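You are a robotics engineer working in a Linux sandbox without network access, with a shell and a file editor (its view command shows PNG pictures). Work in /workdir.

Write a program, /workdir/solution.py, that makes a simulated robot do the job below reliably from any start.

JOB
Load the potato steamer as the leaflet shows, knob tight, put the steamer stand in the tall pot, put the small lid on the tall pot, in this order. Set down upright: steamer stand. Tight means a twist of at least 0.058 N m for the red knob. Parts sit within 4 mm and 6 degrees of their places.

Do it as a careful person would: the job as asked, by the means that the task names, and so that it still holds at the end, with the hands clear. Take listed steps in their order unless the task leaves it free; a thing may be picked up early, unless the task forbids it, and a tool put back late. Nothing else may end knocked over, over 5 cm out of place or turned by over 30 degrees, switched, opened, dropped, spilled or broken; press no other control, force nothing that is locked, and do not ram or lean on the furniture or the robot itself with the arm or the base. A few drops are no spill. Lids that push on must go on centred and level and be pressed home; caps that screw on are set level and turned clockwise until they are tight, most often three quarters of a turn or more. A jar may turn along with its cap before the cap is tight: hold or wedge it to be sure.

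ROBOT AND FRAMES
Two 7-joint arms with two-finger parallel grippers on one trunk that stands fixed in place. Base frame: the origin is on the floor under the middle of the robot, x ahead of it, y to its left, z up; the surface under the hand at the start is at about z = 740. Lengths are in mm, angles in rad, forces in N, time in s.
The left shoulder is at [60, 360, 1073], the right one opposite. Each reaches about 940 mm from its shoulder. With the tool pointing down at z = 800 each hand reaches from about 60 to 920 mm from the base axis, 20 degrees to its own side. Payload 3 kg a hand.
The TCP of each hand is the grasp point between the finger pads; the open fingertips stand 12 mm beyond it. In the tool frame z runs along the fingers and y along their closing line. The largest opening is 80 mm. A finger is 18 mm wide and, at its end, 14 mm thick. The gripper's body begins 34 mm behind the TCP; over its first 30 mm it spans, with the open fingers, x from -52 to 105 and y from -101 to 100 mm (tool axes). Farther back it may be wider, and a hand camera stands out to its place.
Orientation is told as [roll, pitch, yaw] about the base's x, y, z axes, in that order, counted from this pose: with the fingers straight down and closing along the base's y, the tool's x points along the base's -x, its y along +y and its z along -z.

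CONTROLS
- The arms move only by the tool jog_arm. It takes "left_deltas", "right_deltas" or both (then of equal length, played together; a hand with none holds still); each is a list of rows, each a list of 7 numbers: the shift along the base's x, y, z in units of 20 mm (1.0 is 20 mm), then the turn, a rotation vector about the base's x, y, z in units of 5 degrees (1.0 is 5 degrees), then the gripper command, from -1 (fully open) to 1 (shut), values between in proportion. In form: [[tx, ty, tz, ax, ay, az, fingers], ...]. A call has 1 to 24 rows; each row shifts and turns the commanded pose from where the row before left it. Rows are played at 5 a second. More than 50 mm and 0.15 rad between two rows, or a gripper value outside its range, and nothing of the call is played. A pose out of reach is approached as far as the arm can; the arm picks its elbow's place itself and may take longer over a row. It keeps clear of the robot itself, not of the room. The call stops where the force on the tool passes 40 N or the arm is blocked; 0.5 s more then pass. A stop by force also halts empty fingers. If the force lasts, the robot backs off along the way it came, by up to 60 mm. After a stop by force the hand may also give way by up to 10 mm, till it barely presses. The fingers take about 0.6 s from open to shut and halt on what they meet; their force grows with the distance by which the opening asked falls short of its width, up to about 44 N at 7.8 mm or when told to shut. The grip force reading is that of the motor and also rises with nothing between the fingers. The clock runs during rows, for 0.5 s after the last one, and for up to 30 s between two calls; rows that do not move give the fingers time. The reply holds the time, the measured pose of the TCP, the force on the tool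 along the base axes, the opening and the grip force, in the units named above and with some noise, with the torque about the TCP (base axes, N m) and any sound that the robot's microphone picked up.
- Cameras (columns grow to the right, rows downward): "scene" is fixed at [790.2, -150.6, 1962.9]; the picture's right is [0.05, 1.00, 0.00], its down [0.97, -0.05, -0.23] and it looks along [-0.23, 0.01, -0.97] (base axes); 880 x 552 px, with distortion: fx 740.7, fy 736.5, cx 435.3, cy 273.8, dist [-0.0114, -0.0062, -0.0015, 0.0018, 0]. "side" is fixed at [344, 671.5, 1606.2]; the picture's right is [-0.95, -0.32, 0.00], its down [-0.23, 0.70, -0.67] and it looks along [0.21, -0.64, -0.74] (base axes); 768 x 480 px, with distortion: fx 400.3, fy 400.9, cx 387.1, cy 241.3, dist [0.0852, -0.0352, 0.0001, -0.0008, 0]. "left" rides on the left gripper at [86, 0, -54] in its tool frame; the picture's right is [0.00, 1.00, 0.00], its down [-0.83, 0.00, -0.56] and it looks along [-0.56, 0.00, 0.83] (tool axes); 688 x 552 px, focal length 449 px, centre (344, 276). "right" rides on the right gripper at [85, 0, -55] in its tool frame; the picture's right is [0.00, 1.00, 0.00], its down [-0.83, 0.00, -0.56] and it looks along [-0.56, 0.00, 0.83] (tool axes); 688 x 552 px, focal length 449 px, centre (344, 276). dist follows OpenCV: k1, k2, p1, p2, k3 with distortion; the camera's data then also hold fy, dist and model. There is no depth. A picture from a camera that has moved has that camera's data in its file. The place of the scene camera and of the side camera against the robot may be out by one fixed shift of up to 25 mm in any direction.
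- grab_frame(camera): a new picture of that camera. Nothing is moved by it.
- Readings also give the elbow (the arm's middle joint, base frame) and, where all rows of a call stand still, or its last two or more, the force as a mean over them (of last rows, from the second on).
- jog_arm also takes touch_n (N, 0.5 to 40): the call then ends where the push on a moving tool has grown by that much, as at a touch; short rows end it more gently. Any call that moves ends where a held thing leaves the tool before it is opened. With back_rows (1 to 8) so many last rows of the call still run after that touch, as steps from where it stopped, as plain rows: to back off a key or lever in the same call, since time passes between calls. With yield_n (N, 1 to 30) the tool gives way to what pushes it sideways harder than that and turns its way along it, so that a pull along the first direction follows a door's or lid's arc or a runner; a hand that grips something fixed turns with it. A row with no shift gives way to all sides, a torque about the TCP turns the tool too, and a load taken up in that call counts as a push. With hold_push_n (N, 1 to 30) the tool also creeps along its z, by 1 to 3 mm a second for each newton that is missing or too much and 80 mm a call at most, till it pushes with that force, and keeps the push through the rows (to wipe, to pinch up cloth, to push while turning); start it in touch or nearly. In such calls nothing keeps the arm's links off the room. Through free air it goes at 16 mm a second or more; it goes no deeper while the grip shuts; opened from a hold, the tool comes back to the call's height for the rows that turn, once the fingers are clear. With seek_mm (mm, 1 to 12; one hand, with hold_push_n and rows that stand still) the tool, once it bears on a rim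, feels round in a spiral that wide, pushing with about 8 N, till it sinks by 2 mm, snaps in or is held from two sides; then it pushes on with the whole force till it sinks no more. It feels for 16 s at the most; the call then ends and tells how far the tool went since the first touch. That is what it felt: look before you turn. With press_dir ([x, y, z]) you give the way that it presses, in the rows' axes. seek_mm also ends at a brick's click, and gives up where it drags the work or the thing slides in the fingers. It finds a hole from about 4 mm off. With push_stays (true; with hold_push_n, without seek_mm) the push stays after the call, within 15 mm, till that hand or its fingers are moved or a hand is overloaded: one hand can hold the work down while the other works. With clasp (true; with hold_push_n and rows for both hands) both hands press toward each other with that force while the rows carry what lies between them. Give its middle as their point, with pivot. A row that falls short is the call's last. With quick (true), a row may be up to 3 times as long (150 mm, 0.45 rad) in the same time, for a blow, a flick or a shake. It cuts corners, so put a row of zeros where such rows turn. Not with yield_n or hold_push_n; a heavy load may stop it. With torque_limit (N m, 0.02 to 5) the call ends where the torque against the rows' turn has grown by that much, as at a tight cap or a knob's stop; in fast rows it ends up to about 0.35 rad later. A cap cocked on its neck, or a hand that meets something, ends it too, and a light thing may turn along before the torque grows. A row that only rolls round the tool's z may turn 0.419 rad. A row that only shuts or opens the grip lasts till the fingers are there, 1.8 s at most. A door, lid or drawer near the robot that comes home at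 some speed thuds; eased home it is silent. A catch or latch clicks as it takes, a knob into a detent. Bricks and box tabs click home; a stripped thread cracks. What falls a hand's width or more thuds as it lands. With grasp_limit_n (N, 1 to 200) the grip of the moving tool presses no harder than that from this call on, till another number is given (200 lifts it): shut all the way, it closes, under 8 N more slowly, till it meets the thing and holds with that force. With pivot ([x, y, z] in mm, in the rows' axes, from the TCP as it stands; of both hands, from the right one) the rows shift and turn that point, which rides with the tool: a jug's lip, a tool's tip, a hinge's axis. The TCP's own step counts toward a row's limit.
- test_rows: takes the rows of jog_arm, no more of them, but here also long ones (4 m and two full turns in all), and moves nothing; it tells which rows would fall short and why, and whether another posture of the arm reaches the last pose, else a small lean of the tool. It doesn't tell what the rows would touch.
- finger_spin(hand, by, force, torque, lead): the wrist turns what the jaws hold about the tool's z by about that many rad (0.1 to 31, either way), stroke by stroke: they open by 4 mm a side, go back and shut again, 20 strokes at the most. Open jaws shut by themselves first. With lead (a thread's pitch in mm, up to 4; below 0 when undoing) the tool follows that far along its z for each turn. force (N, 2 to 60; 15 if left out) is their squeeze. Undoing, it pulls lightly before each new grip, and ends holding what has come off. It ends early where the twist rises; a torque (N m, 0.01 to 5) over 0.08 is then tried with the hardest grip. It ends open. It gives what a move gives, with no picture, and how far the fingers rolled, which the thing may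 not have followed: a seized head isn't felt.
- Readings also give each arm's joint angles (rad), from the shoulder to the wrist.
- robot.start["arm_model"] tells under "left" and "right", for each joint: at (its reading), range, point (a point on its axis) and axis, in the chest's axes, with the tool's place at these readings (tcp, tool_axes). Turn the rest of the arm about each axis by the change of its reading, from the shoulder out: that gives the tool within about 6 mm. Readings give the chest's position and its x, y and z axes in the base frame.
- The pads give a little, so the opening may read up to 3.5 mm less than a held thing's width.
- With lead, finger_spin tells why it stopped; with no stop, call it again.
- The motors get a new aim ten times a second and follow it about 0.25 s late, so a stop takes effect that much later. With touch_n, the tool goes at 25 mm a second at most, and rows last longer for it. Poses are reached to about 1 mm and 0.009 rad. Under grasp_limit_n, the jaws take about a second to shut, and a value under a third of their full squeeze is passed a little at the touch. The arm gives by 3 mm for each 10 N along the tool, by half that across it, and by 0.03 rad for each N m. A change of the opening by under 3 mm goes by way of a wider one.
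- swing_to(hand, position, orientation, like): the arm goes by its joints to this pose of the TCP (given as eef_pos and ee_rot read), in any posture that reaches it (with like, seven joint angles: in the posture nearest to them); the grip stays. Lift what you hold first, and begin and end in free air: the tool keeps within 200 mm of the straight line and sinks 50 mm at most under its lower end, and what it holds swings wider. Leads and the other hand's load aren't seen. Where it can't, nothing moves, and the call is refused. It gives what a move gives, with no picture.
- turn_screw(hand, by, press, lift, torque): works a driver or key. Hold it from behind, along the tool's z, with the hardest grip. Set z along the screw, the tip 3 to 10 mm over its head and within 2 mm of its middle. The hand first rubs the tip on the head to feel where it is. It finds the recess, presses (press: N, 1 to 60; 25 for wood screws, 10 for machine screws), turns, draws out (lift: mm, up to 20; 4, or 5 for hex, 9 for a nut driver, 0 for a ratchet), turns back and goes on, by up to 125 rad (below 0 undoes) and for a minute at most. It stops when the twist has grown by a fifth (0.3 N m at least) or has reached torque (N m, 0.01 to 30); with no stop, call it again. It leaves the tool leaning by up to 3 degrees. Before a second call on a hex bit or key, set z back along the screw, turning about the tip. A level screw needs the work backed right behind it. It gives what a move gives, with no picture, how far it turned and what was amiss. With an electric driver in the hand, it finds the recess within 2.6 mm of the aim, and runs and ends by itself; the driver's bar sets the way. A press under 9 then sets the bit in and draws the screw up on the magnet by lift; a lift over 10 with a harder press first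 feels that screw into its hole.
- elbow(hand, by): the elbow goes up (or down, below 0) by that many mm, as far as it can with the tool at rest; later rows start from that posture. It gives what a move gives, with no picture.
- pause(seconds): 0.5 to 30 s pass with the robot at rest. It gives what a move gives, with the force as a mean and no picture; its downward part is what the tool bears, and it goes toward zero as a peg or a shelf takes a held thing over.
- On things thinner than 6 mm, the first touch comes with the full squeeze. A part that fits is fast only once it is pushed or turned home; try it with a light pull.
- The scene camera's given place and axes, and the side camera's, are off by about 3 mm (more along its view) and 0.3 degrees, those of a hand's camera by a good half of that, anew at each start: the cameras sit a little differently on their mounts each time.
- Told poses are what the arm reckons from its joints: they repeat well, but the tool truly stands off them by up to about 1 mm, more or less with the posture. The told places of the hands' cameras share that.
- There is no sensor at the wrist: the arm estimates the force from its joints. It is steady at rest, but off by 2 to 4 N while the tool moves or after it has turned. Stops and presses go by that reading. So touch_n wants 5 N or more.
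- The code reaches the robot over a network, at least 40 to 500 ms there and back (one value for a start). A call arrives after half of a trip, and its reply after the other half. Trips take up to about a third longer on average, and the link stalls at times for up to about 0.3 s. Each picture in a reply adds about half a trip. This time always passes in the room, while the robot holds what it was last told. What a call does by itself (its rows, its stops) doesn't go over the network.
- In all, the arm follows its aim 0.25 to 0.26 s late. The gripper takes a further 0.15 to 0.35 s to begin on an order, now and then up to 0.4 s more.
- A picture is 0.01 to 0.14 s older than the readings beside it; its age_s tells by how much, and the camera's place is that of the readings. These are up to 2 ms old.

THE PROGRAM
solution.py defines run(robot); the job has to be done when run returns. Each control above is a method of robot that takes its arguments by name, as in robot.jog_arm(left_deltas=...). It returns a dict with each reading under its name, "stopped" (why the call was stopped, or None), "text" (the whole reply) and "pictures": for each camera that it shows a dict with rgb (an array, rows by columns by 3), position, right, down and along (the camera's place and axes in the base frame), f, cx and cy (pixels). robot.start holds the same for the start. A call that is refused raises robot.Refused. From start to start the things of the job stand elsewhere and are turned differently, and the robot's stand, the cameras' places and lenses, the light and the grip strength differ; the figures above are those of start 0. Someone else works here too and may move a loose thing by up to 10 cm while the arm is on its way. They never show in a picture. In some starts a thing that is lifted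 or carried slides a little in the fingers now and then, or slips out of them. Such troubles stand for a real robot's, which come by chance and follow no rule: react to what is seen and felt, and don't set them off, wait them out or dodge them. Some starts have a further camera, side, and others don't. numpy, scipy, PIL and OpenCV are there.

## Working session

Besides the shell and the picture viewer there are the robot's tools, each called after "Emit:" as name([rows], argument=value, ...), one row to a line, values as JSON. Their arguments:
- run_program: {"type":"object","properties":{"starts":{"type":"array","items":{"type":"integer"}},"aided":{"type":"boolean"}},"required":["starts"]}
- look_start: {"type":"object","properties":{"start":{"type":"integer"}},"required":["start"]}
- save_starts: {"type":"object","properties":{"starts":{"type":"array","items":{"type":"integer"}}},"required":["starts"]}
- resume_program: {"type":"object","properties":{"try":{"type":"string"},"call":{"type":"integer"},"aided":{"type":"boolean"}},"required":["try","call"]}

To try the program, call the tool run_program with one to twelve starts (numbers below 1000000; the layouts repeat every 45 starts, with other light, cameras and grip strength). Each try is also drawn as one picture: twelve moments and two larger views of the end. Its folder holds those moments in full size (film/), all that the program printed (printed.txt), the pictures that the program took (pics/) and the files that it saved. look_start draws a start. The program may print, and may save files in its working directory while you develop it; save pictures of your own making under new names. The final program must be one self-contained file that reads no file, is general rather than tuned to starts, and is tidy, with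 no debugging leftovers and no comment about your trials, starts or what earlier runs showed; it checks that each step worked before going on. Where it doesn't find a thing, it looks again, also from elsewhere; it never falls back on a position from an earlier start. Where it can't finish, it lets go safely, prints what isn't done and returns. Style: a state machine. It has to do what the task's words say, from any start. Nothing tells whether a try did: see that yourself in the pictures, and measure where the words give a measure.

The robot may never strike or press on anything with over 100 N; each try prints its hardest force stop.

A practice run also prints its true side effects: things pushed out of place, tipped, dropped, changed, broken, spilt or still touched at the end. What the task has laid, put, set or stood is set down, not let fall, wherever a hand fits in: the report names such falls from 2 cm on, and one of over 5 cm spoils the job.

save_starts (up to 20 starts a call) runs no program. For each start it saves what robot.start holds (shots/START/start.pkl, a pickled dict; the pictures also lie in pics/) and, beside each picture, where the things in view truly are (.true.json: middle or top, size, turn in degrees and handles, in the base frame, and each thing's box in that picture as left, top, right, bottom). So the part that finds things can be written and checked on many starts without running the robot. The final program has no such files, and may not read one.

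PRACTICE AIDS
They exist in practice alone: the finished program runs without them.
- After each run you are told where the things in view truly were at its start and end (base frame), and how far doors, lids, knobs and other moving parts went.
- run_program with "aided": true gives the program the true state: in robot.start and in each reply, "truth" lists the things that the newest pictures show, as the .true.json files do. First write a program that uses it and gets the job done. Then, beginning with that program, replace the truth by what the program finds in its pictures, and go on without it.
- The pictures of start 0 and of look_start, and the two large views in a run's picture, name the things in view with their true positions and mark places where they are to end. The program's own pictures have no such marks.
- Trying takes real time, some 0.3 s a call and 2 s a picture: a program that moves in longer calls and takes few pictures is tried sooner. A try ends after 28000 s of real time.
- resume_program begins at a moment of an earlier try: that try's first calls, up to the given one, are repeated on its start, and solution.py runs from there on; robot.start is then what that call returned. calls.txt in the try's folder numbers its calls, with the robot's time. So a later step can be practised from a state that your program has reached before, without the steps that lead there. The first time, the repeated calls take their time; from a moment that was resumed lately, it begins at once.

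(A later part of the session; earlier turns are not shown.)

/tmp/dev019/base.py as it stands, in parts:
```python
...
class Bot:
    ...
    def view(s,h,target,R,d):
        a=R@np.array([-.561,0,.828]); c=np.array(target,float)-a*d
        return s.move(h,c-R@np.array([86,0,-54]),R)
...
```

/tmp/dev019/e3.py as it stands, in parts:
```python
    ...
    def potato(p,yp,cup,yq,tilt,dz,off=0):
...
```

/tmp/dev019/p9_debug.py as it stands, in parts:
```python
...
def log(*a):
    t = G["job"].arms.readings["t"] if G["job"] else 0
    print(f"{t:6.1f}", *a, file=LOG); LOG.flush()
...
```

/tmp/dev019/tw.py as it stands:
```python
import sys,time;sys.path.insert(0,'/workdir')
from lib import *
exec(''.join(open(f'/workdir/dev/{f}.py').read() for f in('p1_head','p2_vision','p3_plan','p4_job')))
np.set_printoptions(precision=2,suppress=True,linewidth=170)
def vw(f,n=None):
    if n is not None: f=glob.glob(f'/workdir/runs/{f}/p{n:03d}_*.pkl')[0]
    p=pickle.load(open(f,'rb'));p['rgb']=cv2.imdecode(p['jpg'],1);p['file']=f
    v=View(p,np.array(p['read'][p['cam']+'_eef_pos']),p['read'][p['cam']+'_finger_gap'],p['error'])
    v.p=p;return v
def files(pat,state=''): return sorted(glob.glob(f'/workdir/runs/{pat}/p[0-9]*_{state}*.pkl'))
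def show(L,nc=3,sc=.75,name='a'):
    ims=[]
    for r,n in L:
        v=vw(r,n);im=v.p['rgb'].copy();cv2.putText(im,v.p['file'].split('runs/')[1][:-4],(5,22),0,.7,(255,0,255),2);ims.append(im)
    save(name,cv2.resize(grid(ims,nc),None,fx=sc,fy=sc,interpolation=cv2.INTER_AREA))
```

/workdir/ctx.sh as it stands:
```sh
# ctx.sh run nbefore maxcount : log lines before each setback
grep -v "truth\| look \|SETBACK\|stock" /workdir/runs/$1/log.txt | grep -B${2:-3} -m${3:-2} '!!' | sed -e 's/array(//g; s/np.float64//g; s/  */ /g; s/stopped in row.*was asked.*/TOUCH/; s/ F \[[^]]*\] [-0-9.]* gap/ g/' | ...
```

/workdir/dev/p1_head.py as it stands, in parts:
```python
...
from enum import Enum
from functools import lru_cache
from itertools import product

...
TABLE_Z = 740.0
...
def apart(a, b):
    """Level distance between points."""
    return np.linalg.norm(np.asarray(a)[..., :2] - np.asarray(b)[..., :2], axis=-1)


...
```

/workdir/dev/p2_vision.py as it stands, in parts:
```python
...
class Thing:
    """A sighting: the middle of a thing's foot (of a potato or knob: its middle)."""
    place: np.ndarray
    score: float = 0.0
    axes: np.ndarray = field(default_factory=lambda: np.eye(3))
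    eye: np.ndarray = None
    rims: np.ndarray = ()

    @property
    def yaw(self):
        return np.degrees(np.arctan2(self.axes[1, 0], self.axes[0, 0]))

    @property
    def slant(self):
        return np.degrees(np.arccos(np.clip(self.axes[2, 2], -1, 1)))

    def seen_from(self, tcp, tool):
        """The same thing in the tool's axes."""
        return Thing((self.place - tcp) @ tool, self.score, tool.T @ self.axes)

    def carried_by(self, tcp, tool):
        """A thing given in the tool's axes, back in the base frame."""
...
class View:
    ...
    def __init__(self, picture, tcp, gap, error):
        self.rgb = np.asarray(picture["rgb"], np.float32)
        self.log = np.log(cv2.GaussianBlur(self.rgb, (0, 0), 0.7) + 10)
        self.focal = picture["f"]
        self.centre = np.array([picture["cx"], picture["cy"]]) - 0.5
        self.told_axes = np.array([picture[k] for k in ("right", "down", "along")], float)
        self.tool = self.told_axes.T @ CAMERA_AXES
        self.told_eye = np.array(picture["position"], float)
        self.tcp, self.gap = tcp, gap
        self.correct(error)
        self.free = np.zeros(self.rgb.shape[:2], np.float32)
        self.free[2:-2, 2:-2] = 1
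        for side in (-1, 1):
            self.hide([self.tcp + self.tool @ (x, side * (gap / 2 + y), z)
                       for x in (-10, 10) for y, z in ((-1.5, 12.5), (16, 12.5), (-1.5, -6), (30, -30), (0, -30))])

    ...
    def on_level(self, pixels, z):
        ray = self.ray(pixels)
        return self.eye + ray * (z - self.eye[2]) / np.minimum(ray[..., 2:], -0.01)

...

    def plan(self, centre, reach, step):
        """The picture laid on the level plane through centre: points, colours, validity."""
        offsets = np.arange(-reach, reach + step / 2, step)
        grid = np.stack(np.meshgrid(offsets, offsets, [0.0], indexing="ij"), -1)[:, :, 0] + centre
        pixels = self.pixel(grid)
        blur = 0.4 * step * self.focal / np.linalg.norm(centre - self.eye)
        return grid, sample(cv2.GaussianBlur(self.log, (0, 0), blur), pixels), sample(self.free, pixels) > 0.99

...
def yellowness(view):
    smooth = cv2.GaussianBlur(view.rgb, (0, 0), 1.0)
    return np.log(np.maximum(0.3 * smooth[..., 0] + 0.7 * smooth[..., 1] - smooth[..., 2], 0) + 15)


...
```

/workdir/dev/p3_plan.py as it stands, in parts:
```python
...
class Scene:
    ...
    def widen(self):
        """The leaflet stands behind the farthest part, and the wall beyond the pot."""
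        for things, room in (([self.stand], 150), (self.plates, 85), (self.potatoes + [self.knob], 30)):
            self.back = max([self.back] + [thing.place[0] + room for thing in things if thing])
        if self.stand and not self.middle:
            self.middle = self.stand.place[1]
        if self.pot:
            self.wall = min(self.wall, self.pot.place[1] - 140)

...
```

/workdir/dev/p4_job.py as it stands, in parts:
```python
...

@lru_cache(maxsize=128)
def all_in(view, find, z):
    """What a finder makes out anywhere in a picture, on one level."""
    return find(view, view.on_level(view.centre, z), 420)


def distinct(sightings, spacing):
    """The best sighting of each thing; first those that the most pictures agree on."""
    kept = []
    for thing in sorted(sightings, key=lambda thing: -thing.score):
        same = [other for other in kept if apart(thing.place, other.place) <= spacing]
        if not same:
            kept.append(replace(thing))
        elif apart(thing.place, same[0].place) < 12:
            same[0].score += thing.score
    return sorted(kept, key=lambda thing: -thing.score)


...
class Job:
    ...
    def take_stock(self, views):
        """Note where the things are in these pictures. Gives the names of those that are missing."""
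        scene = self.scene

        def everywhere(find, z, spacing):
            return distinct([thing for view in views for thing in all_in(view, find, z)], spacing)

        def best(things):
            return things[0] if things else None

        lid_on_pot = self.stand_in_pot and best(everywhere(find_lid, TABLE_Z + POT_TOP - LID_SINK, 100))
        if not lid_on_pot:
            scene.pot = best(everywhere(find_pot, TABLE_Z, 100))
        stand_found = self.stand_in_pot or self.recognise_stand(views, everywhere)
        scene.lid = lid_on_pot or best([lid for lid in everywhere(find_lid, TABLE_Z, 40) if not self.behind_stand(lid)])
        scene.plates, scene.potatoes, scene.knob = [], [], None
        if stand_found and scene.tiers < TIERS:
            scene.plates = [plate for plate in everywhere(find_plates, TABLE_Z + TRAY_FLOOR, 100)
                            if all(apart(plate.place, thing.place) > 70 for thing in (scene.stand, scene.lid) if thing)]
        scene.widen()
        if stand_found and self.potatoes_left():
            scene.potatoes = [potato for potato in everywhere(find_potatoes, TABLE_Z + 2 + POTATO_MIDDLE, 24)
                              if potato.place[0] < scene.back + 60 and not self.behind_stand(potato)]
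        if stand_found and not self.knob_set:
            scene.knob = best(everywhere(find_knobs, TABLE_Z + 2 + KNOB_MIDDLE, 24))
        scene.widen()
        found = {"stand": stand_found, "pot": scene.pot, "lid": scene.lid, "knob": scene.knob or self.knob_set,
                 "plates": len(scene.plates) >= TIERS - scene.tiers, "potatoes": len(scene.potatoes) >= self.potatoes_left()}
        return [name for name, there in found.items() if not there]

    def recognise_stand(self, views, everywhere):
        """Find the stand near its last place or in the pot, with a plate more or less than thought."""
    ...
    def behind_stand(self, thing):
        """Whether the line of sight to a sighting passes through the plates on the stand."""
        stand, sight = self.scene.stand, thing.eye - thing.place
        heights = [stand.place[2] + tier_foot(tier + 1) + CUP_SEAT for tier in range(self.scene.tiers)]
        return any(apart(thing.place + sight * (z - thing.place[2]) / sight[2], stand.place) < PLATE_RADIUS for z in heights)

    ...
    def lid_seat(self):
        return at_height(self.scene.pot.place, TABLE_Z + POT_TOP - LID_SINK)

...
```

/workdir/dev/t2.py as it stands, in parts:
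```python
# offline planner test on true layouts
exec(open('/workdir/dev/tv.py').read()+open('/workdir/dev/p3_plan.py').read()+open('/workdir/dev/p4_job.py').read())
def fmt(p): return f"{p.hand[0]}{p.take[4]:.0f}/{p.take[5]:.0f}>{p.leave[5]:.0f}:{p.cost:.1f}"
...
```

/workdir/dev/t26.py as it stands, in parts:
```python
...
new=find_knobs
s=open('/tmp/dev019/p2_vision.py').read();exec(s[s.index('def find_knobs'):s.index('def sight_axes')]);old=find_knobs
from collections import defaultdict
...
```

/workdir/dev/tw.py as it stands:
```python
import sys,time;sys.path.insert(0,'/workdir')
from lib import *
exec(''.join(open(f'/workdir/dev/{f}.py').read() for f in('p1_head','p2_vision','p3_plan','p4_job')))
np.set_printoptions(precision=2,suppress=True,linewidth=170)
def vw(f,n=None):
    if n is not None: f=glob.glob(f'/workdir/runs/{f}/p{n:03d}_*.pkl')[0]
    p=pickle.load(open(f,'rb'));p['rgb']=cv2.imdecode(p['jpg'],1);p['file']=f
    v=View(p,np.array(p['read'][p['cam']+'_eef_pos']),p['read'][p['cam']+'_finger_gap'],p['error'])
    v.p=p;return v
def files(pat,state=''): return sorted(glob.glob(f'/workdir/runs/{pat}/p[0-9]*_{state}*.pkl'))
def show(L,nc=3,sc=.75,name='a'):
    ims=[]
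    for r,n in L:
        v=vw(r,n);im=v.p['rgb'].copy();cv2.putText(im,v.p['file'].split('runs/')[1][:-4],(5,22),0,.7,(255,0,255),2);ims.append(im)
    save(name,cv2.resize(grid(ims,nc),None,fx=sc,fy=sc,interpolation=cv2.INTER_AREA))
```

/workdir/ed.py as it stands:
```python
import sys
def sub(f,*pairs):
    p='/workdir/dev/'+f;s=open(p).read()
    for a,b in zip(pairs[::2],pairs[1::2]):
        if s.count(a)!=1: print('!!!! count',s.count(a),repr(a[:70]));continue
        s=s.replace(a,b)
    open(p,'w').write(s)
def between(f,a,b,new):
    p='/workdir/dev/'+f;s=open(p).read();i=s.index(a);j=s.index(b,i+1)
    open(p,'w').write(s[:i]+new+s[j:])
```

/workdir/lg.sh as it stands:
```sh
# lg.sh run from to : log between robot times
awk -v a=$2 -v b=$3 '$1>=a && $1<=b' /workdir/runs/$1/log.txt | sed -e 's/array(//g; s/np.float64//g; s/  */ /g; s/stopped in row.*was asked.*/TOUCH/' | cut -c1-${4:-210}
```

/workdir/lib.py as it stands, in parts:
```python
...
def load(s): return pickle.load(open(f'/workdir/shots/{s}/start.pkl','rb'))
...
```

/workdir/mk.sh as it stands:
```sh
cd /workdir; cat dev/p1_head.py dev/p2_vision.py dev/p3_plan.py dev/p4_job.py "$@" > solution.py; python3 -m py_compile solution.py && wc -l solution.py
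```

```bash
cd /workdir && cat > dev/t30.py <<'E'
exec(open('dev/tw.py').read())
import faulthandler,resource
faulthandler.dump_traceback_later(100,exit=True)
def dec(x):
    if type(x) is tuple and len(x) == 3 and isinstance(x[0], str) and x[0] == "@":
        o = object.__new__(globals()[x[1]]); vars(o).update({k: dec(v) for k, v in x[2].items()}); return o
    if type(x) in (list, tuple): return type(x)(dec(v) for v in x)
    return x
def job_at(run,n):
    S=[pickle.loads(b) for b in pickle.load(open(f'runs/{run}/states.pkl','rb'))]
    S=[s for s in S if s['n']==n][-1]
    j=object.__new__(Job); vars(j).update({k:dec(v) for k,v in S['job'].items()}); return j
if __name__=='__main__':
    run,n,c=sys.argv[1],int(sys.argv[2]),int(sys.argv[3])
    j=job_at(run,n); V=[vw(run,k) for k in range(n,n+c)]
    t=time.process_time(); print(j.take_stock(V), time.process_time()-t)
    s=j.scene
    for k in ('stand','pot','lid','knob'): 
        o=getattr(s,k); print(k,o and (o.place,o.score,o.slant))
    print(s.tiers,[(p.place,p.score) for p in s.plates])
    for t in {t['name']:t for v in V for t in v.p['truth']}.values():
        if 'scrub' not in t['name']: print(t['name'],t['centre'],t['tilt'])
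E
python3 dev/t30.py 028_start994 114 8; ls -la --time-style=full-iso runs/028_start994/ | sort -k7 | awk '{print $7,$9}' | sed -n '1,4p;$p' ; ls -la --time-style=full-iso runs/028_start994/ | sort -k7 | awk '{print $7,$5,$9}' | tail -12; for r in runs/028_*; do echo $r $(du -sm $r | cut -f1) $(ls $r/p[0-9]*.pkl | wc -l) $(tail -1 $r/calls.txt); done; grep stock runs/028_start994/log.txt | cut -c1-60
```

```text
[] 14.921676356
stand (array([ 558.76, -400.42,  744.  ]), np.float32(0.8826046), np.float64(0.19809001172410196))
pot (array([ 558.35, -400.71,  739.95]), np.float32(1.8441827), np.float64(8.537736462515939e-07))
lid (array([ 655.58, -176.25,  739.79]), np.float32(4.999807), np.float64(0.2508705800497149))
knob None
3 []
steamer stand [560.0, -399.0, 823.0] 0
steaming plate [559.0, -400.0, 827.0] 0
red knob [560.0, -399.0, 903.0] 0
tall pot [559.0, -400.0, 824.0] 0
small lid [656.0, -175.0, 771.0] 0
 
00:00:00.000000000 calls.txt
00:00:00.000000000 film.png
07:27:44.809112367 solution.py
07:52:54.371956400 .
07:44:16.173363067 568233 p114_SURVEY.pkl
07:44:17.387238763 457487 p115_SURVEY.pkl
07:44:19.470317674 582646 p116_SURVEY.pkl
07:44:20.551406115 474433 p117_SURVEY.pkl
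07:44:22.460726045 608432 p118_SURVEY.pkl
07:44:23.592245739 482926 p119_SURVEY.pkl
07:44:25.826348243 590784 p120_SURVEY.pkl
07:44:26.942850426 100900 log.txt
07:44:26.942850426 466875 p121_SURVEY.pkl
07:52:17.023958078 12288 pics
07:52:54.232865494 4096 film
07:52:54.371956400 4096 .
runs/028_start1043 126 131 634 1152.6 s jog_arm
runs/028_start1091 140 141 699 1294.8 s jog_arm
runs/028_start1137 145 166 615 1172.7 s swing_to
runs/028_start1183 117 117 588 1192.1 s jog_arm
runs/028_start1244 128 124 655 1241.3 s jog_arm
runs/028_start900 124 119 620 1128.8 s jog_arm
runs/028_start947 178 180 816 1414.3 s jog_arm
runs/028_start994 136 122 616 1093.8 s grab_frame
   5.2    stock ['pot'] 5.0 803.3473520000383 0 [(array([653
  15.7    stock [] 4.9 810.2510795704766 0 [(array([653.,  4
  24.9    stock [] 5.3 810.2510795704766 0 [(array([653.,  4
  35.2    stock [] 5.1 810.2510795704766 0 [(array([653.,  4
 247.4    stock [] 17.9 863.80862065737 1 [(array([655.,  48
 361.0    stock [] 17.3 916.7685930754076 2 [(array([655.,  
 962.1    stock [] 9.6 916.7685930754076 3 [(array([665.,  4
```

```bash
cd /workdir && free -m; nproc; cat /sys/fs/cgroup/memory.max /sys/fs/cgroup/memory.events /sys/fs/cgroup/memory.peak 2>&1; dmesg 2>&1 | tail -5; for r in runs/028_*; do echo $r $(stat -c %y $r/p000*.pkl | cut -c12-19) $(stat -c %y $r/log.txt | cut -c12-19) $(grep stock $r/log.txt | sed 's/.*stock \[[^]]*\] //' | awk '{s+=$1} END{print s}'); done; ps aux | head -20; df -h /workdir; du -sm runs; ulimit -a
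```

```text
               total        used        free      shared  buff/cache   available
Mem:            3984         351        3048          13         820        3633
Swap:              0           0           0
2
cat: /sys/fs/cgroup/memory.max: No such file or directory
cat: /sys/fs/cgroup/memory.events: No such file or directory
cat: /sys/fs/cgroup/memory.peak: No such file or directory
bash: line 165: dmesg: command not found
runs/028_start1043 07:27:49 07:53:19 100.3
runs/028_start1091 07:28:10 07:54:48 104.1
runs/028_start1137 07:28:11 07:53:10 260.8
runs/028_start1183 07:27:48 07:53:19 77
runs/028_start1244 07:28:10 07:54:07 82.8
runs/028_start900 07:28:06 07:52:21 71.5
runs/028_start947 07:27:48 07:56:12 115.9
runs/028_start994 07:27:48 07:44:26 65.1
USER       PID %CPU %MEM    VSZ   RSS TTY      STAT START   TIME COMMAND
root         1  0.7  0.3  66344 13692 ?        S<Ll 03:16   2:15 /process_api --firecracker-init --addr 0.0.0.0:2024 --max-ws-buffer-size 32768 --block-local-connections --log-vsock-port 5002 --control-vsock-port 5001 --listen-vsock-port 2024 --tcp-readiness-only --auth-required
root         2  0.0  0.0      0     0 ?        S    03:16   0:00 [kthreadd]
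root         3  0.0  0.0      0     0 ?        S    03:16   0:00 [pool_workqueue_release]
root         4  0.0  0.0      0     0 ?        I<   03:16   0:00 [kworker/R-rcu_gp]
root         5  0.0  0.0      0     0 ?        I<   03:16   0:00 [kworker/R-sync_wq]
root         6  0.0  0.0      0     0 ?        I<   03:16   0:00 [kworker/R-kvfree_rcu_reclaim]
root         7  0.0  0.0      0     0 ?        I<   03:16   0:00 [kworker/R-slub_flushwq]
root         8  0.0  0.0      0     0 ?        I<   03:16   0:00 [kworker/R-netns]
root        10  0.0  0.0      0     0 ?        I<   03:16   0:00 [kworker/0:0H-kblockd]
root        13  0.0  0.0      0     0 ?        I<   03:16   0:00 [kworker/R-mm_percpu_wq]
root        14  0.0  0.0      0     0 ?        S    03:16   0:00 [ksoftirqd/0]
root        15  0.0  0.0      0     0 ?        I    03:16   0:03 [rcu_preempt]
root        16  0.0  0.0      0     0 ?        S    03:16   0:00 [rcu_exp_par_gp_kthread_worker/0]
root        17  0.0  0.0      0     0 ?        S    03:16   0:00 [rcu_exp_gp_kthread_worker]
root        18  0.0  0.0      0     0 ?        S    03:16   0:00 [migration/0]
root        19  0.0  0.0      0     0 ?        I<   03:16   0:00 [kworker/R-vmap_drain]
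root        20  0.0  0.0      0     0 ?        I<   03:16   0:00 [kworker/R-vmap_drain_helpers]
root        21  0.0  0.0      0     0 ?        S    03:16   0:00 [cpuhp/0]
root        22  0.0  0.0      0     0 ?        S    03:16   0:00 [cpuhp/1]
Filesystem      Size  Used Avail Use% Mounted on
/dev/vda        252G  7.0G   75G   9% /
5445	runs
real-time non-blocking time  (microseconds, -R) unlimited
core file size              (blocks, -c) 0
data seg size               (kbytes, -d) unlimited
scheduling priority                 (-e) 0
file size                   (blocks, -f) unlimited
pending signals                     (-i) 15873
max locked memory           (kbytes, -l) 8192
max memory size             (kbytes, -m) unlimited
open files                          (-n) 20000
pipe size                (512 bytes, -p) 8
POSIX message queues         (bytes, -q) 819200
real-time priority                  (-r) 0
stack size                  (kbytes, -s) 8192
cpu time                   (seconds, -t) unlimited
max user processes                  (-u) 15873
virtual memory              (kbytes, -v) unlimited
file locks                          (-x) unlimited
```

```bash
cd /workdir && python3 - <<'E'
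from ed import *
between('p4_job.py','@lru_cache','def distinct','')
sub('p4_job.py','for thing in all_in(view, find, z)]','for thing in view.all(find, z)]')
sub('p1_head.py','from functools import lru_cache\n','')
sub('p2_vision.py','''        self.rgb = np.asarray(picture["rgb"], np.float32)
        self.log = np.log(cv2.GaussianBlur(self.rgb, (0, 0), 0.7) + 10)
''','''        self.rgb = np.asarray(picture["rgb"])
        self.log = np.log(cv2.GaussianBlur(np.float32(self.rgb), (0, 0), 0.7) + 10)
''','''        self.tcp, self.gap = tcp, gap
''','''        self.tcp, self.gap = tcp, gap
        self.sightings = {}
''','''    def plan(self, centre''','''    def all(self, find, z):
        """What a finder makes out anywhere in the picture, on one level."""
        if (find, z) not in self.sightings:
            self.sightings[find, z] = find(self, self.on_level(self.centre, z), 420)
        return self.sightings[find, z]

    def plan(self, centre''','smooth = cv2.GaussianBlur(view.rgb, (0, 0), 1.0)','smooth = cv2.GaussianBlur(np.float32(view.rgb), (0, 0), 1.0)')
E
cat runs/028_start947/printed.txt; sh ctx.sh 028_start947 7 7 | tail -26; grep stock runs/028_start947/log.txt | sed 's/array(//g' | cut -c1-220 | tail -7
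```

```text
EMULATED slip SEAT_POTATO 4
Could not put the potato in a cup: the thing slipped out of the fingers.
EMULATED slip THREAD_PLATE 8
Could not put the plate on the rod: the thing slipped out of the fingers.
Could not take a potato: the fingers met something beside the potato.
Could not take a potato: the fingers met something beside the potato.
The knob is tight, with a twist of about 0.14 N m.
EMULATED slip LOWER_STAND 2
Could not put the stand in the pot: the thing slipped out of the fingers.
EMULATED slip SET_LID 6
Could not put the lid on the pot: the thing slipped out of the fingers.
Could not take the lid: the lid is not where it was expected.
Could not take the lid: the lid is not where it was expected.
Could not take the lid: the lid is not where it was expected.
Could not take the lid: the lid is not where it was expected.
Could not take the lid: the lid is not where it was expected.
Not done: lid not on the pot.
 982.6 pl4 r 3 [452.6 62.5 926.1 0.2 8.3 0.1] g 45.8 0.0 [ 33 19 13 116 3 52 44] 
 984.3 pl4 r 5 [453. 61.4 905.5 -0.1 7.7 0.1] g 45.8 0.0 [ 34 20 13 117 1 49 45] 
 989.3 pl4 r 2 [453.2 61.3 905.7 0. 7.7 0.1] g 29.3 4.3 [ 34 20 13 117 2 49 44] 
 989.3 plan Plan(cost=(-0.037588348310702735), hand='right', take=[452.7, 61.7, 904.9, 0. , 8. , 0. ]), leave=[ 434.9, -428.9, 908.9, 0. , 8. , 0. ]), opening=46.0)
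 990.7 pl4 r 2 [452.9 61.4 905.7 -0.1 7.8 0.1] g 29.0 39.1 [ 34 20 13 117 1 49 45] 
 992.1 pl4 r 4 [452.2 61.6 910.8 -0.1 7.8 0.1] g 29.0 39.2 [ 34 20 13 117 2 49 45] 
 992.1 == LOWER_STAND (3, 0, True, False)
 994.5 !! the thing slipped out of the fingers
--
1130.6 pl4 r 1 [ 651. -147.5 929. -0.1 9.9 -0.1] g 61.8 0.0 [ 14 28 6 100 0 62 19] 
1132.2 find_lid [ 651.3 -148.5 740.1] [([ 650.4, -147.9, 740.7]), 0.88, (-0.0), (0.2), 'err', [0.4, 0.1]))]
1134.8 pl4 r 5 [ 650.4 -147.8 822.8 0.3 10.1 0.4] g 61.8 0.0 [ 14 38 6 101 0 51 19] 
1136.6 pl4 r 5 [ 651.4 -148.8 801.5 0. 9.9 -0.1] g 61.8 0.0 [ 14 40 6 100 -1 49 19] 
1138.6 pl4 r 2 [ 651.4 -149.1 801. 0.1 9.8 -0.1] g 40.9 40.9 [ 14 40 6 100 -1 49 19] 
1138.6 plan Plan(cost=(-0.17481783809858897), hand='right', take=[ 650.8, -148.1, 800.6, 0. , 10. , 0. ]), leave=[ 434.5, -428.6, 962. , 0. , 10. , 0. ]), opening=62)
1138.6 == SET_LID (3, 0, True, True)
1142.0 !! the thing slipped out of the fingers
--
1170.5 pl4 r 7 [ 555.5 -110.4 1129.4 -0.2 18. -0.2] g 80.0 0.1 [14 10 11 95 6 92 25] 
1173.3 == TAKE_LID (3, 0, True, True)
1180.7 pl4 l 7 [ 369.5 560.9 1199.8 0.1 -0.3 30.3] g 80.0 0.1 [ -4 -38 -21 133 -13 83 10] 
1185.0 pl4 r 9 [ 428.3 -433.3 1091.4 0.4 9.9 0.3] g 62.1 0.1 [ -2 -25 -7 140 -4 76 -8] 
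1186.3 find_lid [ 428.4 -431.4 901.2] []
1188.6 pl4 r 3 [ 473. -432.3 1152.1 -0.1 29.8 0. ] g 62.1 0.0 [ -1 -5 -6 111 -4 104 -7] 
1189.9 find_lid [ 428.4 -431.4 901.2] []
1189.9 !! the lid is not where it was expected
 622.1    stock [] 12.5 704.7765354484534 3 [([450.,  64.]), 0.86), ([ 434., -428.]), 1.76), ([ 651., -148.]), 3.89), ([323., 229.]), 2.67), ([ 423., -115.]), 5.57), ([587.,   6.]), 5.02), ([583.,  66.]), 4.21)] {'left':
1022.0    stock [] 10.9 704.7765354484534 3 [([450.,  61.]), 0.85), ([ 433., -428.]), 1.78), ([ 651., -148.]), 3.89)] {'left': [ 1.2, -2.4, -2.7, -1.4, -3.1, -1.8]), 'right': [-1.1,  1.3, -0.1, -4.9,  1. , -0.2])}
1173.3    stock [] 3.9 704.7765354484534 3 [([ 435., -429.]), 0.91), ([ 434., -429.]), 0.95), ([ 428., -431.]), 0.6)] {'left': [ 1.2, -2.4, -2.7, -1.4, -3.1, -1.8]), 'right': [-1.1,  1.3, -0.1, -4.9,  1. , -0.2])}
1223.2    stock [] 5.4 704.7765354484534 3 [([ 435., -429.]), 0.91), ([ 434., -429.]), 0.95), ([ 429., -431.]), 0.58)] {'left': [ 1.2, -2.4, -2.7, -1.4, -3.1, -1.8]), 'right': [-1.1,  1.3, -0.1, -4.9,  1. , -0.2])}
1283.3    stock [] 5.2 704.7765354484534 3 [([ 435., -429.]), 0.91), ([ 434., -429.]), 0.95), ([ 429., -431.]), 0.6)] {'left': [ 1.2, -2.4, -2.7, -1.4, -3.1, -1.8]), 'right': [-1.1,  1.3, -0.1, -4.9,  1. , -0.2])}
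1338.8    stock [] 4.6 704.7765354484534 3 [([ 435., -429.]), 0.91), ([ 434., -429.]), 0.95), ([ 429., -431.]), 0.59)] {'left': [ 1.2, -2.4, -2.7, -1.4, -3.1, -1.8]), 'right': [-1.1,  1.3, -0.1, -4.9,  1. , -0.2])}
1389.3    stock [] 5.5 704.7765354484534 3 [([ 435., -429.]), 0.91), ([ 434., -429.]), 0.95), ([ 429., -431.]), 0.6)] {'left': [ 1.2, -2.4, -2.7, -1.4, -3.1, -1.8]), 'right': [-1.1,  1.3, -0.1, -4.9,  1. , -0.2])}
```

```bash
cd /workdir && python3 - <<'E'
from ed import *
between('p4_job.py','        def best(things):','        scene.plates, scene.potatoes, scene.knob = [], [], None','''        def best(things, otherwise=None):
            return max(things, key=lambda thing: thing.score, default=otherwise)

        scene.pot = best(everywhere(find_pot, TABLE_Z, 100), scene.pot if self.stand_in_pot else None)
        stand_found = self.stand_in_pot or self.recognise_stand(views, everywhere)
        lids = [lid for lid in everywhere(find_lid, TABLE_Z, 40) if not self.behind_stand(lid)]
        if self.stand_in_pot:
            lids += everywhere(find_lid, self.lid_seat()[2], 40)
        scene.lid = best(lids)
''')
E
sh ctx.sh 028_start947 7 4 | tail -18; cat runs/028_start1137/printed.txt; grep stock runs/028_start1137/log.txt | sed 's/array(//g; s/  */ /g' | cut -c1-300 | sed -n 4,7p
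```

```text
--
 524.9 cups [([472.4, 100.4]), None, None), ([406.4, 65.8]), None, None), ([469.3, 25.9]), None, None)]
 524.9 == TAKE_POTATO (3, 3, False, False)
 528.7 pl4 l 5 [588.1 5.7 955.8 -0.3 14.9 -59.9] g 50.2 0.0 [ 28 30 8 92 -10 73 -19] 
 530.0 pl4 l 3 [588.3 6.1 832.2 0.2 15. -60.2] g 50.2 0.1 [ 29 40 8 94 -13 60 -17] 
 531.1 find_potatoes [587.5 7.4 756. ] [([587.2, 8.8, 756. ]), 0.78, (0.0), (0.0), 'err', [0.2, 2.8]))]
 532.9 pl4 l 2 [588.8 6.6 783.1 0.2 14.9 -59.7] g 50.2 0.1 [ 29 45 7 93 -14 56 -16] 
 534.0 pl4 l 5 [589. 5.8 780.4 0.5 14.7 -59.6] g 50.2 0.1 [ 30 46 7 93 -14 56 -16] TOUCH
 534.0 !! the fingers met something beside the potato
--
 583.0 == TAKE_POTATO (3, 3, False, False)
 586.5 pl4 l 6 [589.8 4.2 954.9 0.1 25.1 -40.1] g 49.9 0.0 [ 25 40 14 76 -10 91 0] 
 587.7 pl4 l 3 [589.9 3.1 833.7 0.2 25.1 -40. ] g 49.9 0.1 [ 25 49 13 79 -12 79 1] 
 588.7 find_potatoes [587.3 5.8 756. ] [([587. , 8.3, 756. ]), 0.82, (0.0), (0.0), 'err', [-0. , 2.3]))]
 590.9 pl4 l 1 [589.1 4.3 830. 0.2 25.1 -40. ] g 49.9 0.0 [ 25 49 13 79 -12 78 1] 
 591.9 pl4 l 2 [590.3 6.6 782.7 -0.1 24.8 -39.6] g 49.9 0.2 [ 25 53 12 79 -12 74 1] 
 593.4 pl4 l 5 [590.2 6.3 771.3 -0.1 24.7 -40.1] g 49.9 0.1 [ 25 55 12 78 -13 73 1] TOUCH
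 593.4 !! the fingers met something beside the potato
EMULATED slip THREAD_PLATE 7
Could not put the plate on the rod: the thing slipped out of the fingers.
Could not shift a potato to the middle of its cup: the fingers shut to 0 mm, not 31 mm.
Could not shift a potato to the middle of its cup: the fingers shut to 0 mm, not 31 mm.
Could not shift a potato to the middle of its cup: the fingers shut to 0 mm, not 31 mm.
Could not shift a potato to the middle of its cup: stopped in row 4 (left hand): the force on the tool passed its limit at 40 N (the readings are from after the stop); the commanded pose is now the measured one.
Could not shift a potato to the middle of its cup: stopped in row 2 (left hand): the force on the tool passed its limit at 40 N (the readings are from after the stop); the commanded pose is now the measured one.
Could not shift a potato to the middle of its cup: the fingers shut to 0 mm, not 31 mm.
Could not shift a potato to the middle of its cup: the fingers shut to 0 mm, not 31 mm.
Could not shift a potato to the middle of its cup: the fingers shut to 0 mm, not 31 mm.
Could not put the plate on the rod: the plate does not go down the rod.
Could not check what is on the stand: the stand is not where it was expected.
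Could not check what is on the stand: the stand is not where it was expected.
Could not check what is on the stand: the stand is not where it was expected.
Could not check what is on the stand: the stand is not where it was expected.
Could not check what is on the stand: the stand is not where it was expected.
Could not check what is on the stand: the stand is not where it was expected.
Not done: 1 plate(s) not on the stand, 6 potato(es) not loaded, knob not tight, stand not in the pot, lid not on the pot.
 36.6 stock [] 4.4 702.498921203224 0 [([550., 58.]), 5.0), ([ 585., -424.]), 1.43), ([ 689., -141.]), 3.39), ([430., 81.]), 5.47), ([454., 254.]), 3.36), ([455., 444.]), 1.94), ([614., 435.]), 1.91), ([ 511., -177.]), 5.59), ([ 403., -123.]), 5.57), ([ 435., -176.]), 5.56), ([457., -68.]), 5.56), (
 109.8 stock [] 18.4 713.5902785703367 1 [([564., 163.]), 0.64), ([ 585., -425.]), 1.44), ([ 690., -143.]), 3.45), ([433., 81.]), 5.44), ([456., 444.]), 1.99), ([617., 435.]), 1.92), ([ 512., -178.]), 5.59), ([ 404., -123.]), 5.57), ([ 436., -176.]), 5.56), ([458., -68.]), 5.56), ([ 440., -235.]), 4
 211.3 stock [] 17.5 714.5468165594365 1 [([565., 163.]), 0.67), ([ 585., -425.]), 1.47), ([ 690., -143.]), 3.78), ([432., 82.]), 5.44), ([456., 444.]), 1.97), ([616., 435.]), 1.91), ([ 512., -178.]), 5.59), ([ 404., -123.]), 5.57), ([458., -68.]), 5.56), ([ 440., -235.]), 5.2), ([ 378., -237.]), 4.
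 286.6 stock [] 16.2 714.5468165594365 1 [([564., 163.]), 0.66), ([ 585., -425.]), 1.49), ([ 689., -143.]), 3.82), ([432., 80.]), 5.47), ([456., 444.]), 1.95), ([616., 435.]), 1.91), ([ 404., -123.]), 5.57), ([ 512., -178.]), 5.57), ([458., -68.]), 5.56), ([ 440., -235.]), 5.2), ([ 379., -237.]), 4.
```

```bash
cd /workdir && grep -n "look" runs/028_start947/log.txt | awk '($2>529&&$2<532)||($2>587&&$2<590)'; grep -n "look" runs/028_start1137/log.txt | awk '$2>85&&$2<111'; sh lg.sh 028_start947 622 720 200 | grep -v "stock\|truth" | grep "==\|find_pot\|plan\|!!"
```

```text
425: 531.1 look 64 left
478: 588.7 look 74 left
53:  90.6 look 12 left
54:  91.8 look 13 right
57:  98.3 look 14 left
58:  99.6 look 15 right
61: 103.0 look 16 left
62: 104.3 look 17 right
65: 108.5 look 18 left
66: 109.8 look 19 right
 622.1 == INSPECT_STAND (3, 3, False, False)
 641.3 == TAKE_POTATO (3, 3, False, False)
 648.7 find_potatoes [ 423.1 -115.2 756. ] [([ 423.5, -115.3, 756. ]), 0.91, (0.0), (0.0), 'err', [0.5, 0.7]))]
 661.2 find_potatoes [ 422.7 -114.8 758. ] [([ 422.3, -115.7, 758. ]), 0.93, (0.0), (0.0), 'err', [-0.7, 0.3]))]
 666.4 plan Plan(cost=(0.6704195438702709), hand='right', take=[ 425.5, -115.7, 764.8, 0. , 25. , 0. ]), leave=[472.4, 25.1, 873.2, 0. , 25. , -10. ]), opening=50.0)
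 666.4 == SEAT_POTATO (3, 3, False, False)
 677.5 == INSPECT_STAND (3, 2, False, False)
 679.5 == TAKE_POTATO (3, 2, False, False)
 690.3 find_potatoes [587.3 6.1 756. ] [([589.7, 5.9, 756. ]), 0.87, (0.0), (0.0), 'err', [ 2.7, -0.1]))]
 696.2 plan Plan(cost=(0.12486412221816348), hand='right', take=[589.9, 5.8, 761.2, 0. , -15. , 160. ]), leave=[408.1, 66.7, 872.4, 0. , -15. , 180. ]), opening=50.0)
 696.2 == SEAT_POTATO (3, 2, False, False)
 706.5 == INSPECT_STAND (3, 1, False, False)
 709.8 == TAKE_POTATO (3, 1, False, False)
```

```bash
cd /workdir && python3 -c "
exec(open('dev/tw.py').read())
show([('028_start947',64),('028_start947',74),('028_start1137',14),('028_start1137',16)],2,.75)
print([(t['centre']) for t in vw('028_start947',64).p['truth'] if 'scrub' in t['name']])
"
```

```text
[[407.0, 67.0, 777.0], [471.0, 25.0, 819.0], [423.0, -116.0, 758.0], [474.0, 101.0, 819.0], [469.0, 26.0, 776.0], [405.0, 65.0, 818.0], [587.0, 6.0, 754.0], [583.0, 65.0, 754.0], [471.0, 102.0, 777.0]]
```

View /workdir/v/a.png

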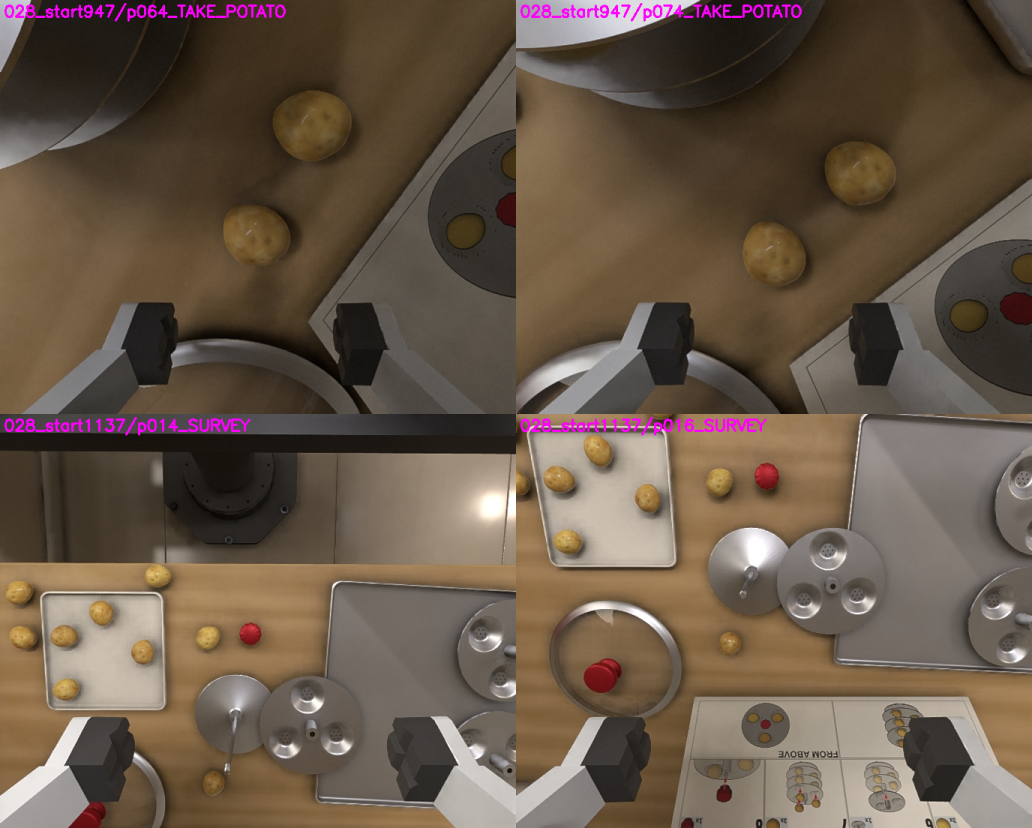

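```bash
cd /workdir && for r in 947 994; do grep stock runs/028_start$r/log.txt | sed 's/array(//g; s/  */ /g; s/{.*//; s/\.\])/]/g' | cut -c1-520 | sed -n 4,6p; done; for r in runs/02[0-8]_*; do echo $(basename $r) $(grep stock $r/log.txt | sed 's/.*stock \[[^]]*\] //' | awk '{printf "%d ", $2}'); done | awk 'NF>5 || $2!=$5' | cut -c1-80 | awk '{d=$NF-$2; if (d>15) print}'
```

```text
 36.0 stock [] 5.1 703.0913622055923 0 [([449., 65], 5.29), ([ 433., -429], 1.77), ([ 649., -149], 3.87), ([254., 381], 1.82), ([324., 255], 2.1), ([520., 416], 1.95), ([360., 416], 1.29), ([ 421., -116], 5.57), ([367., -60], 5.52), ([586., 5], 4.79), ([ 358., -178], 4.62), ([581., 64], 4.21), ([ 306., -126], 2.79), ([ 260., -190], 2.6), ([328., 65], 2.56), ([256., -34], 2.4), ([673., 289], 0.63)] 
 336.7 stock [] 17.2 703.0913622055923 2 [([450., 64], 0.88), ([ 433., -428], 1.77), ([ 651., -149], 3.91), ([323., 229], 2.63), ([360., 415], 1.31), ([588., 6], 5.7), ([ 424., -115], 5.55), ([ 369., -164], 5.53), ([583., 65], 4.18), ([258., -33], 2.36)] 
 471.4 stock [] 18.2 703.1152659406406 2 [([450., 64], 0.93), ([ 434., -428], 1.77), ([ 651., -149], 3.94), ([323., 229], 2.63), ([446., 247], 2.69), ([588., 7], 6.55), ([ 423., -115], 5.55), ([583., 66], 4.19), ([673., 288], 0.65)] 
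 35.2 stock [] 5.1 810.2510795704766 0 [([653., 47], 4.62), ([ 559., -400], 1.89), ([ 671., -141], 3.41), ([566., 289], 3.62), ([450., 251], 1.97), ([605., 426], 1.86), ([445., 422], 1.24), ([ 511., -125], 5.6), ([512., -73], 5.59), ([538., 41], 4.3), ([ 460., -177], 2.82), ([ 405., -135], 2.79), ([367., 20], 2.6), ([376., 126], 2.6), ([439., 29], 2.59), ([ 356., -189], 2.49), ([ 544., -558], 0.68), ([780., 294], 0.62)] 
 247.4 stock [] 17.9 863.80862065737 1 [([655., 48], 0.84), ([ 559., -400], 1.89), ([ 670., -141], 3.32), ([567., 289], 3.63), ([609., 422], 2.56), ([446., 422], 1.32), ([ 513., -125], 5.61), ([ 461., -177], 2.82), ([ 406., -134], 2.79), ([441., 30], 2.62), ([377., 126], 2.61), ([368., 21], 1.72), ([ 541., -559], 0.69), ([834., 295], 0.67)] 
 361.0 stock [] 17.3 916.7685930754076 2 [([655., 48], 0.76), ([ 558., -401], 1.85), ([ 670., -140], 4.97), ([568., 289], 3.63), ([446., 421], 1.35), ([ 505., -118], 5.59), ([ 461., -177], 2.81), ([ 406., -134], 2.79), ([442., 32], 2.61), ([378., 126], 2.6), ([369., 21], 1.72), ([887., 6], 0.85)] 
026_start185 590 846 884 885
026_start279 630 630 643 643 703
026_start325 787 809 811 813
026_start565 590 844 860 860
026_start611 795 826 826 826 826
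028_start1043 795 827 827 827 827 827 827 827 846
028_start1091 740 773 827 827 827 827 909 909 909 909
028_start1183 696 727 732 733 734 734 734 734
028_start1244 842 866 868 868 868 868 868 868
028_start900 754 783 784 784 784 784 784 784
028_start947 613 703 703 703 703 703 704 704 704 704 704 704 704 704
028_start994 803 810 810 810 863 916 916grep: runs/022_start0/log.txt: No such file or directory
```

```bash
cd /workdir && python3 - <<'E'
from ed import *
sub('p3_plan.py','''        for things, room in (([self.stand], 150), (self.plates, 85), (self.potatoes + [self.knob], 30)):
''','''        small = [thing for thing in self.potatoes + [self.knob] if thing and thing.seen_twice]
        for things, room in (([self.stand], 150), (self.plates, 85), (small, 30)):
''')
sub('p2_vision.py','''    def seen_from(self''','''    @property
    def seen_twice(self):
        """One picture scores 1 at the most; the scores of pictures that agree are added up."""
        return self.score > 1

    def seen_from(self''')
sub('p4_job.py','if potato.place[0] < scene.back + 60 and not','if potato.place[0] < scene.back + 60 * potato.seen_twice and not')
E
cat > dev/t31.py <<'E'
__name__='x'
exec(open('dev/t30.py').read())
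faulthandler.cancel_dump_traceback_later()
import re,os
seen={}
for d in sorted(glob.glob('runs/0[12]*_start*')):
    if os.path.exists(d+'/p007_SURVEY.pkl') and os.path.exists(d+'/states.pkl'): seen[int(d.split('start')[1])%45]=d.split('/')[1]
for k,run in sorted(seen.items())[int(sys.argv[1])::2]:
    j=job_at(run,0); V=[vw(run,n) for n in range(8)]; B=[]
    for c in (2,4,6,8): m=j.take_stock(V[:c]); B.append(round(j.scene.back))
    T=[t for v in V for t in v.p['truth']]
    tb=max([590]+[t['centre'][0]+r for t in T for key,r in (('stand',150),('plate',85),('scrub',30),('knob',30)) if key in t['name']])
    fal=[(p.place[:2].round(),round(float(p.score),1)) for p in j.scene.potatoes if T and min(apart(t['centre'],p.place) for t in T if 'scrub' in t['name'])>10]
    print(k,run,m,B,tb,len(j.scene.potatoes),fal,flush=True)
E
export OMP_NUM_THREADS=1; (python3 dev/t31.py 0 > /tmp/a0 2>&1 & python3 dev/t31.py 1 > /tmp/a1 2>&1; wait); cat /tmp/a0 /tmp/a1 | sort -n | sed 's/array//g' | cut -c1-170
```

```text
0 028_start900 [] [756, 765, 784, 785] 787.0 9 []
1 026_start136 [] [747, 747, 747, 747] 741.0 9 []
2 028_start947 [] [612, 612, 617, 617] 617.0 9 []
3 019_start3 [] [851, 853, 853, 853] 856.0 9 []
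4 028_start994 [] [805, 805, 805, 805] 803.0 11 [(([ 544., -558.]), 0.7), (([780., 294.]), 0.6)]
5 026_start185 [] [590, 847, 847, 885] 886.0 11 [(([ 656., -558.]), 0.7), (([ 783., -289.]), 0.6)]
6 026_start231 [] [707, 707, 707, 708] 705.0 9 []
7 019_start7 [] [590, 882, 885, 885] 886.0 9 []
8 028_start1043 [] [798, 798, 827, 827] 827.0 9 []
9 026_start279 [] [611, 631, 631, 631] 633.0 10 [(([ 613., -406.]), 0.6)]
10 026_start325 [] [788, 788, 812, 813] 814.0 10 [(([445., 432.]), 0.6)]
11 028_start1091 [] [742, 742, 788, 826] 828.0 9 []
12 028_start1137 [] [702, 702, 702, 702] 703.0 9 []
13 028_start1183 [] [699, 699, 732, 734] 734.0 9 []
14 019_start14 [] [722, 722, 722, 722] 720.0 9 []
15 019_start15 [] [796, 796, 800, 800] 805.0 10 [(([696., 159.]), 1.3)]
16 019_start16 [] [748, 748, 752, 756] 757.0 9 []
17 019_start17 [] [755, 755, 760, 760] 761.0 9 []
18 019_start18 [] [723, 723, 723, 723] 723.0 9 []
19 019_start19 [] [825, 825, 825, 825] 823.0 9 []
20 019_start20 [] [824, 824, 825, 826] 825.0 9 []
21 026_start381 [] [711, 721, 722, 722] 724.0 9 []
22 026_start427 [] [811, 811, 818, 819] 818.0 10 [(([474., 340.]), 0.7)]
23 026_start473 [] [829, 829, 829, 829] 828.0 9 []
24 026_start519 [] [644, 683, 685, 685] 687.0 9 []
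25 026_start565 [] [590, 844, 861, 861] 861.0 9 []
26 026_start611 [] [796, 796, 827, 827] 829.0 10 [(([695., 107.]), 0.7)]
27 019_start27 ['pot'] [590, 590, 912, 912] 910.0 10 [(([ 870., -298.]), 0.6)]
28 026_start658 [] [706, 735, 735, 735] 732.0 9 []
29 028_start1244 [] [845, 845, 869, 869] 870.0 9 []
```

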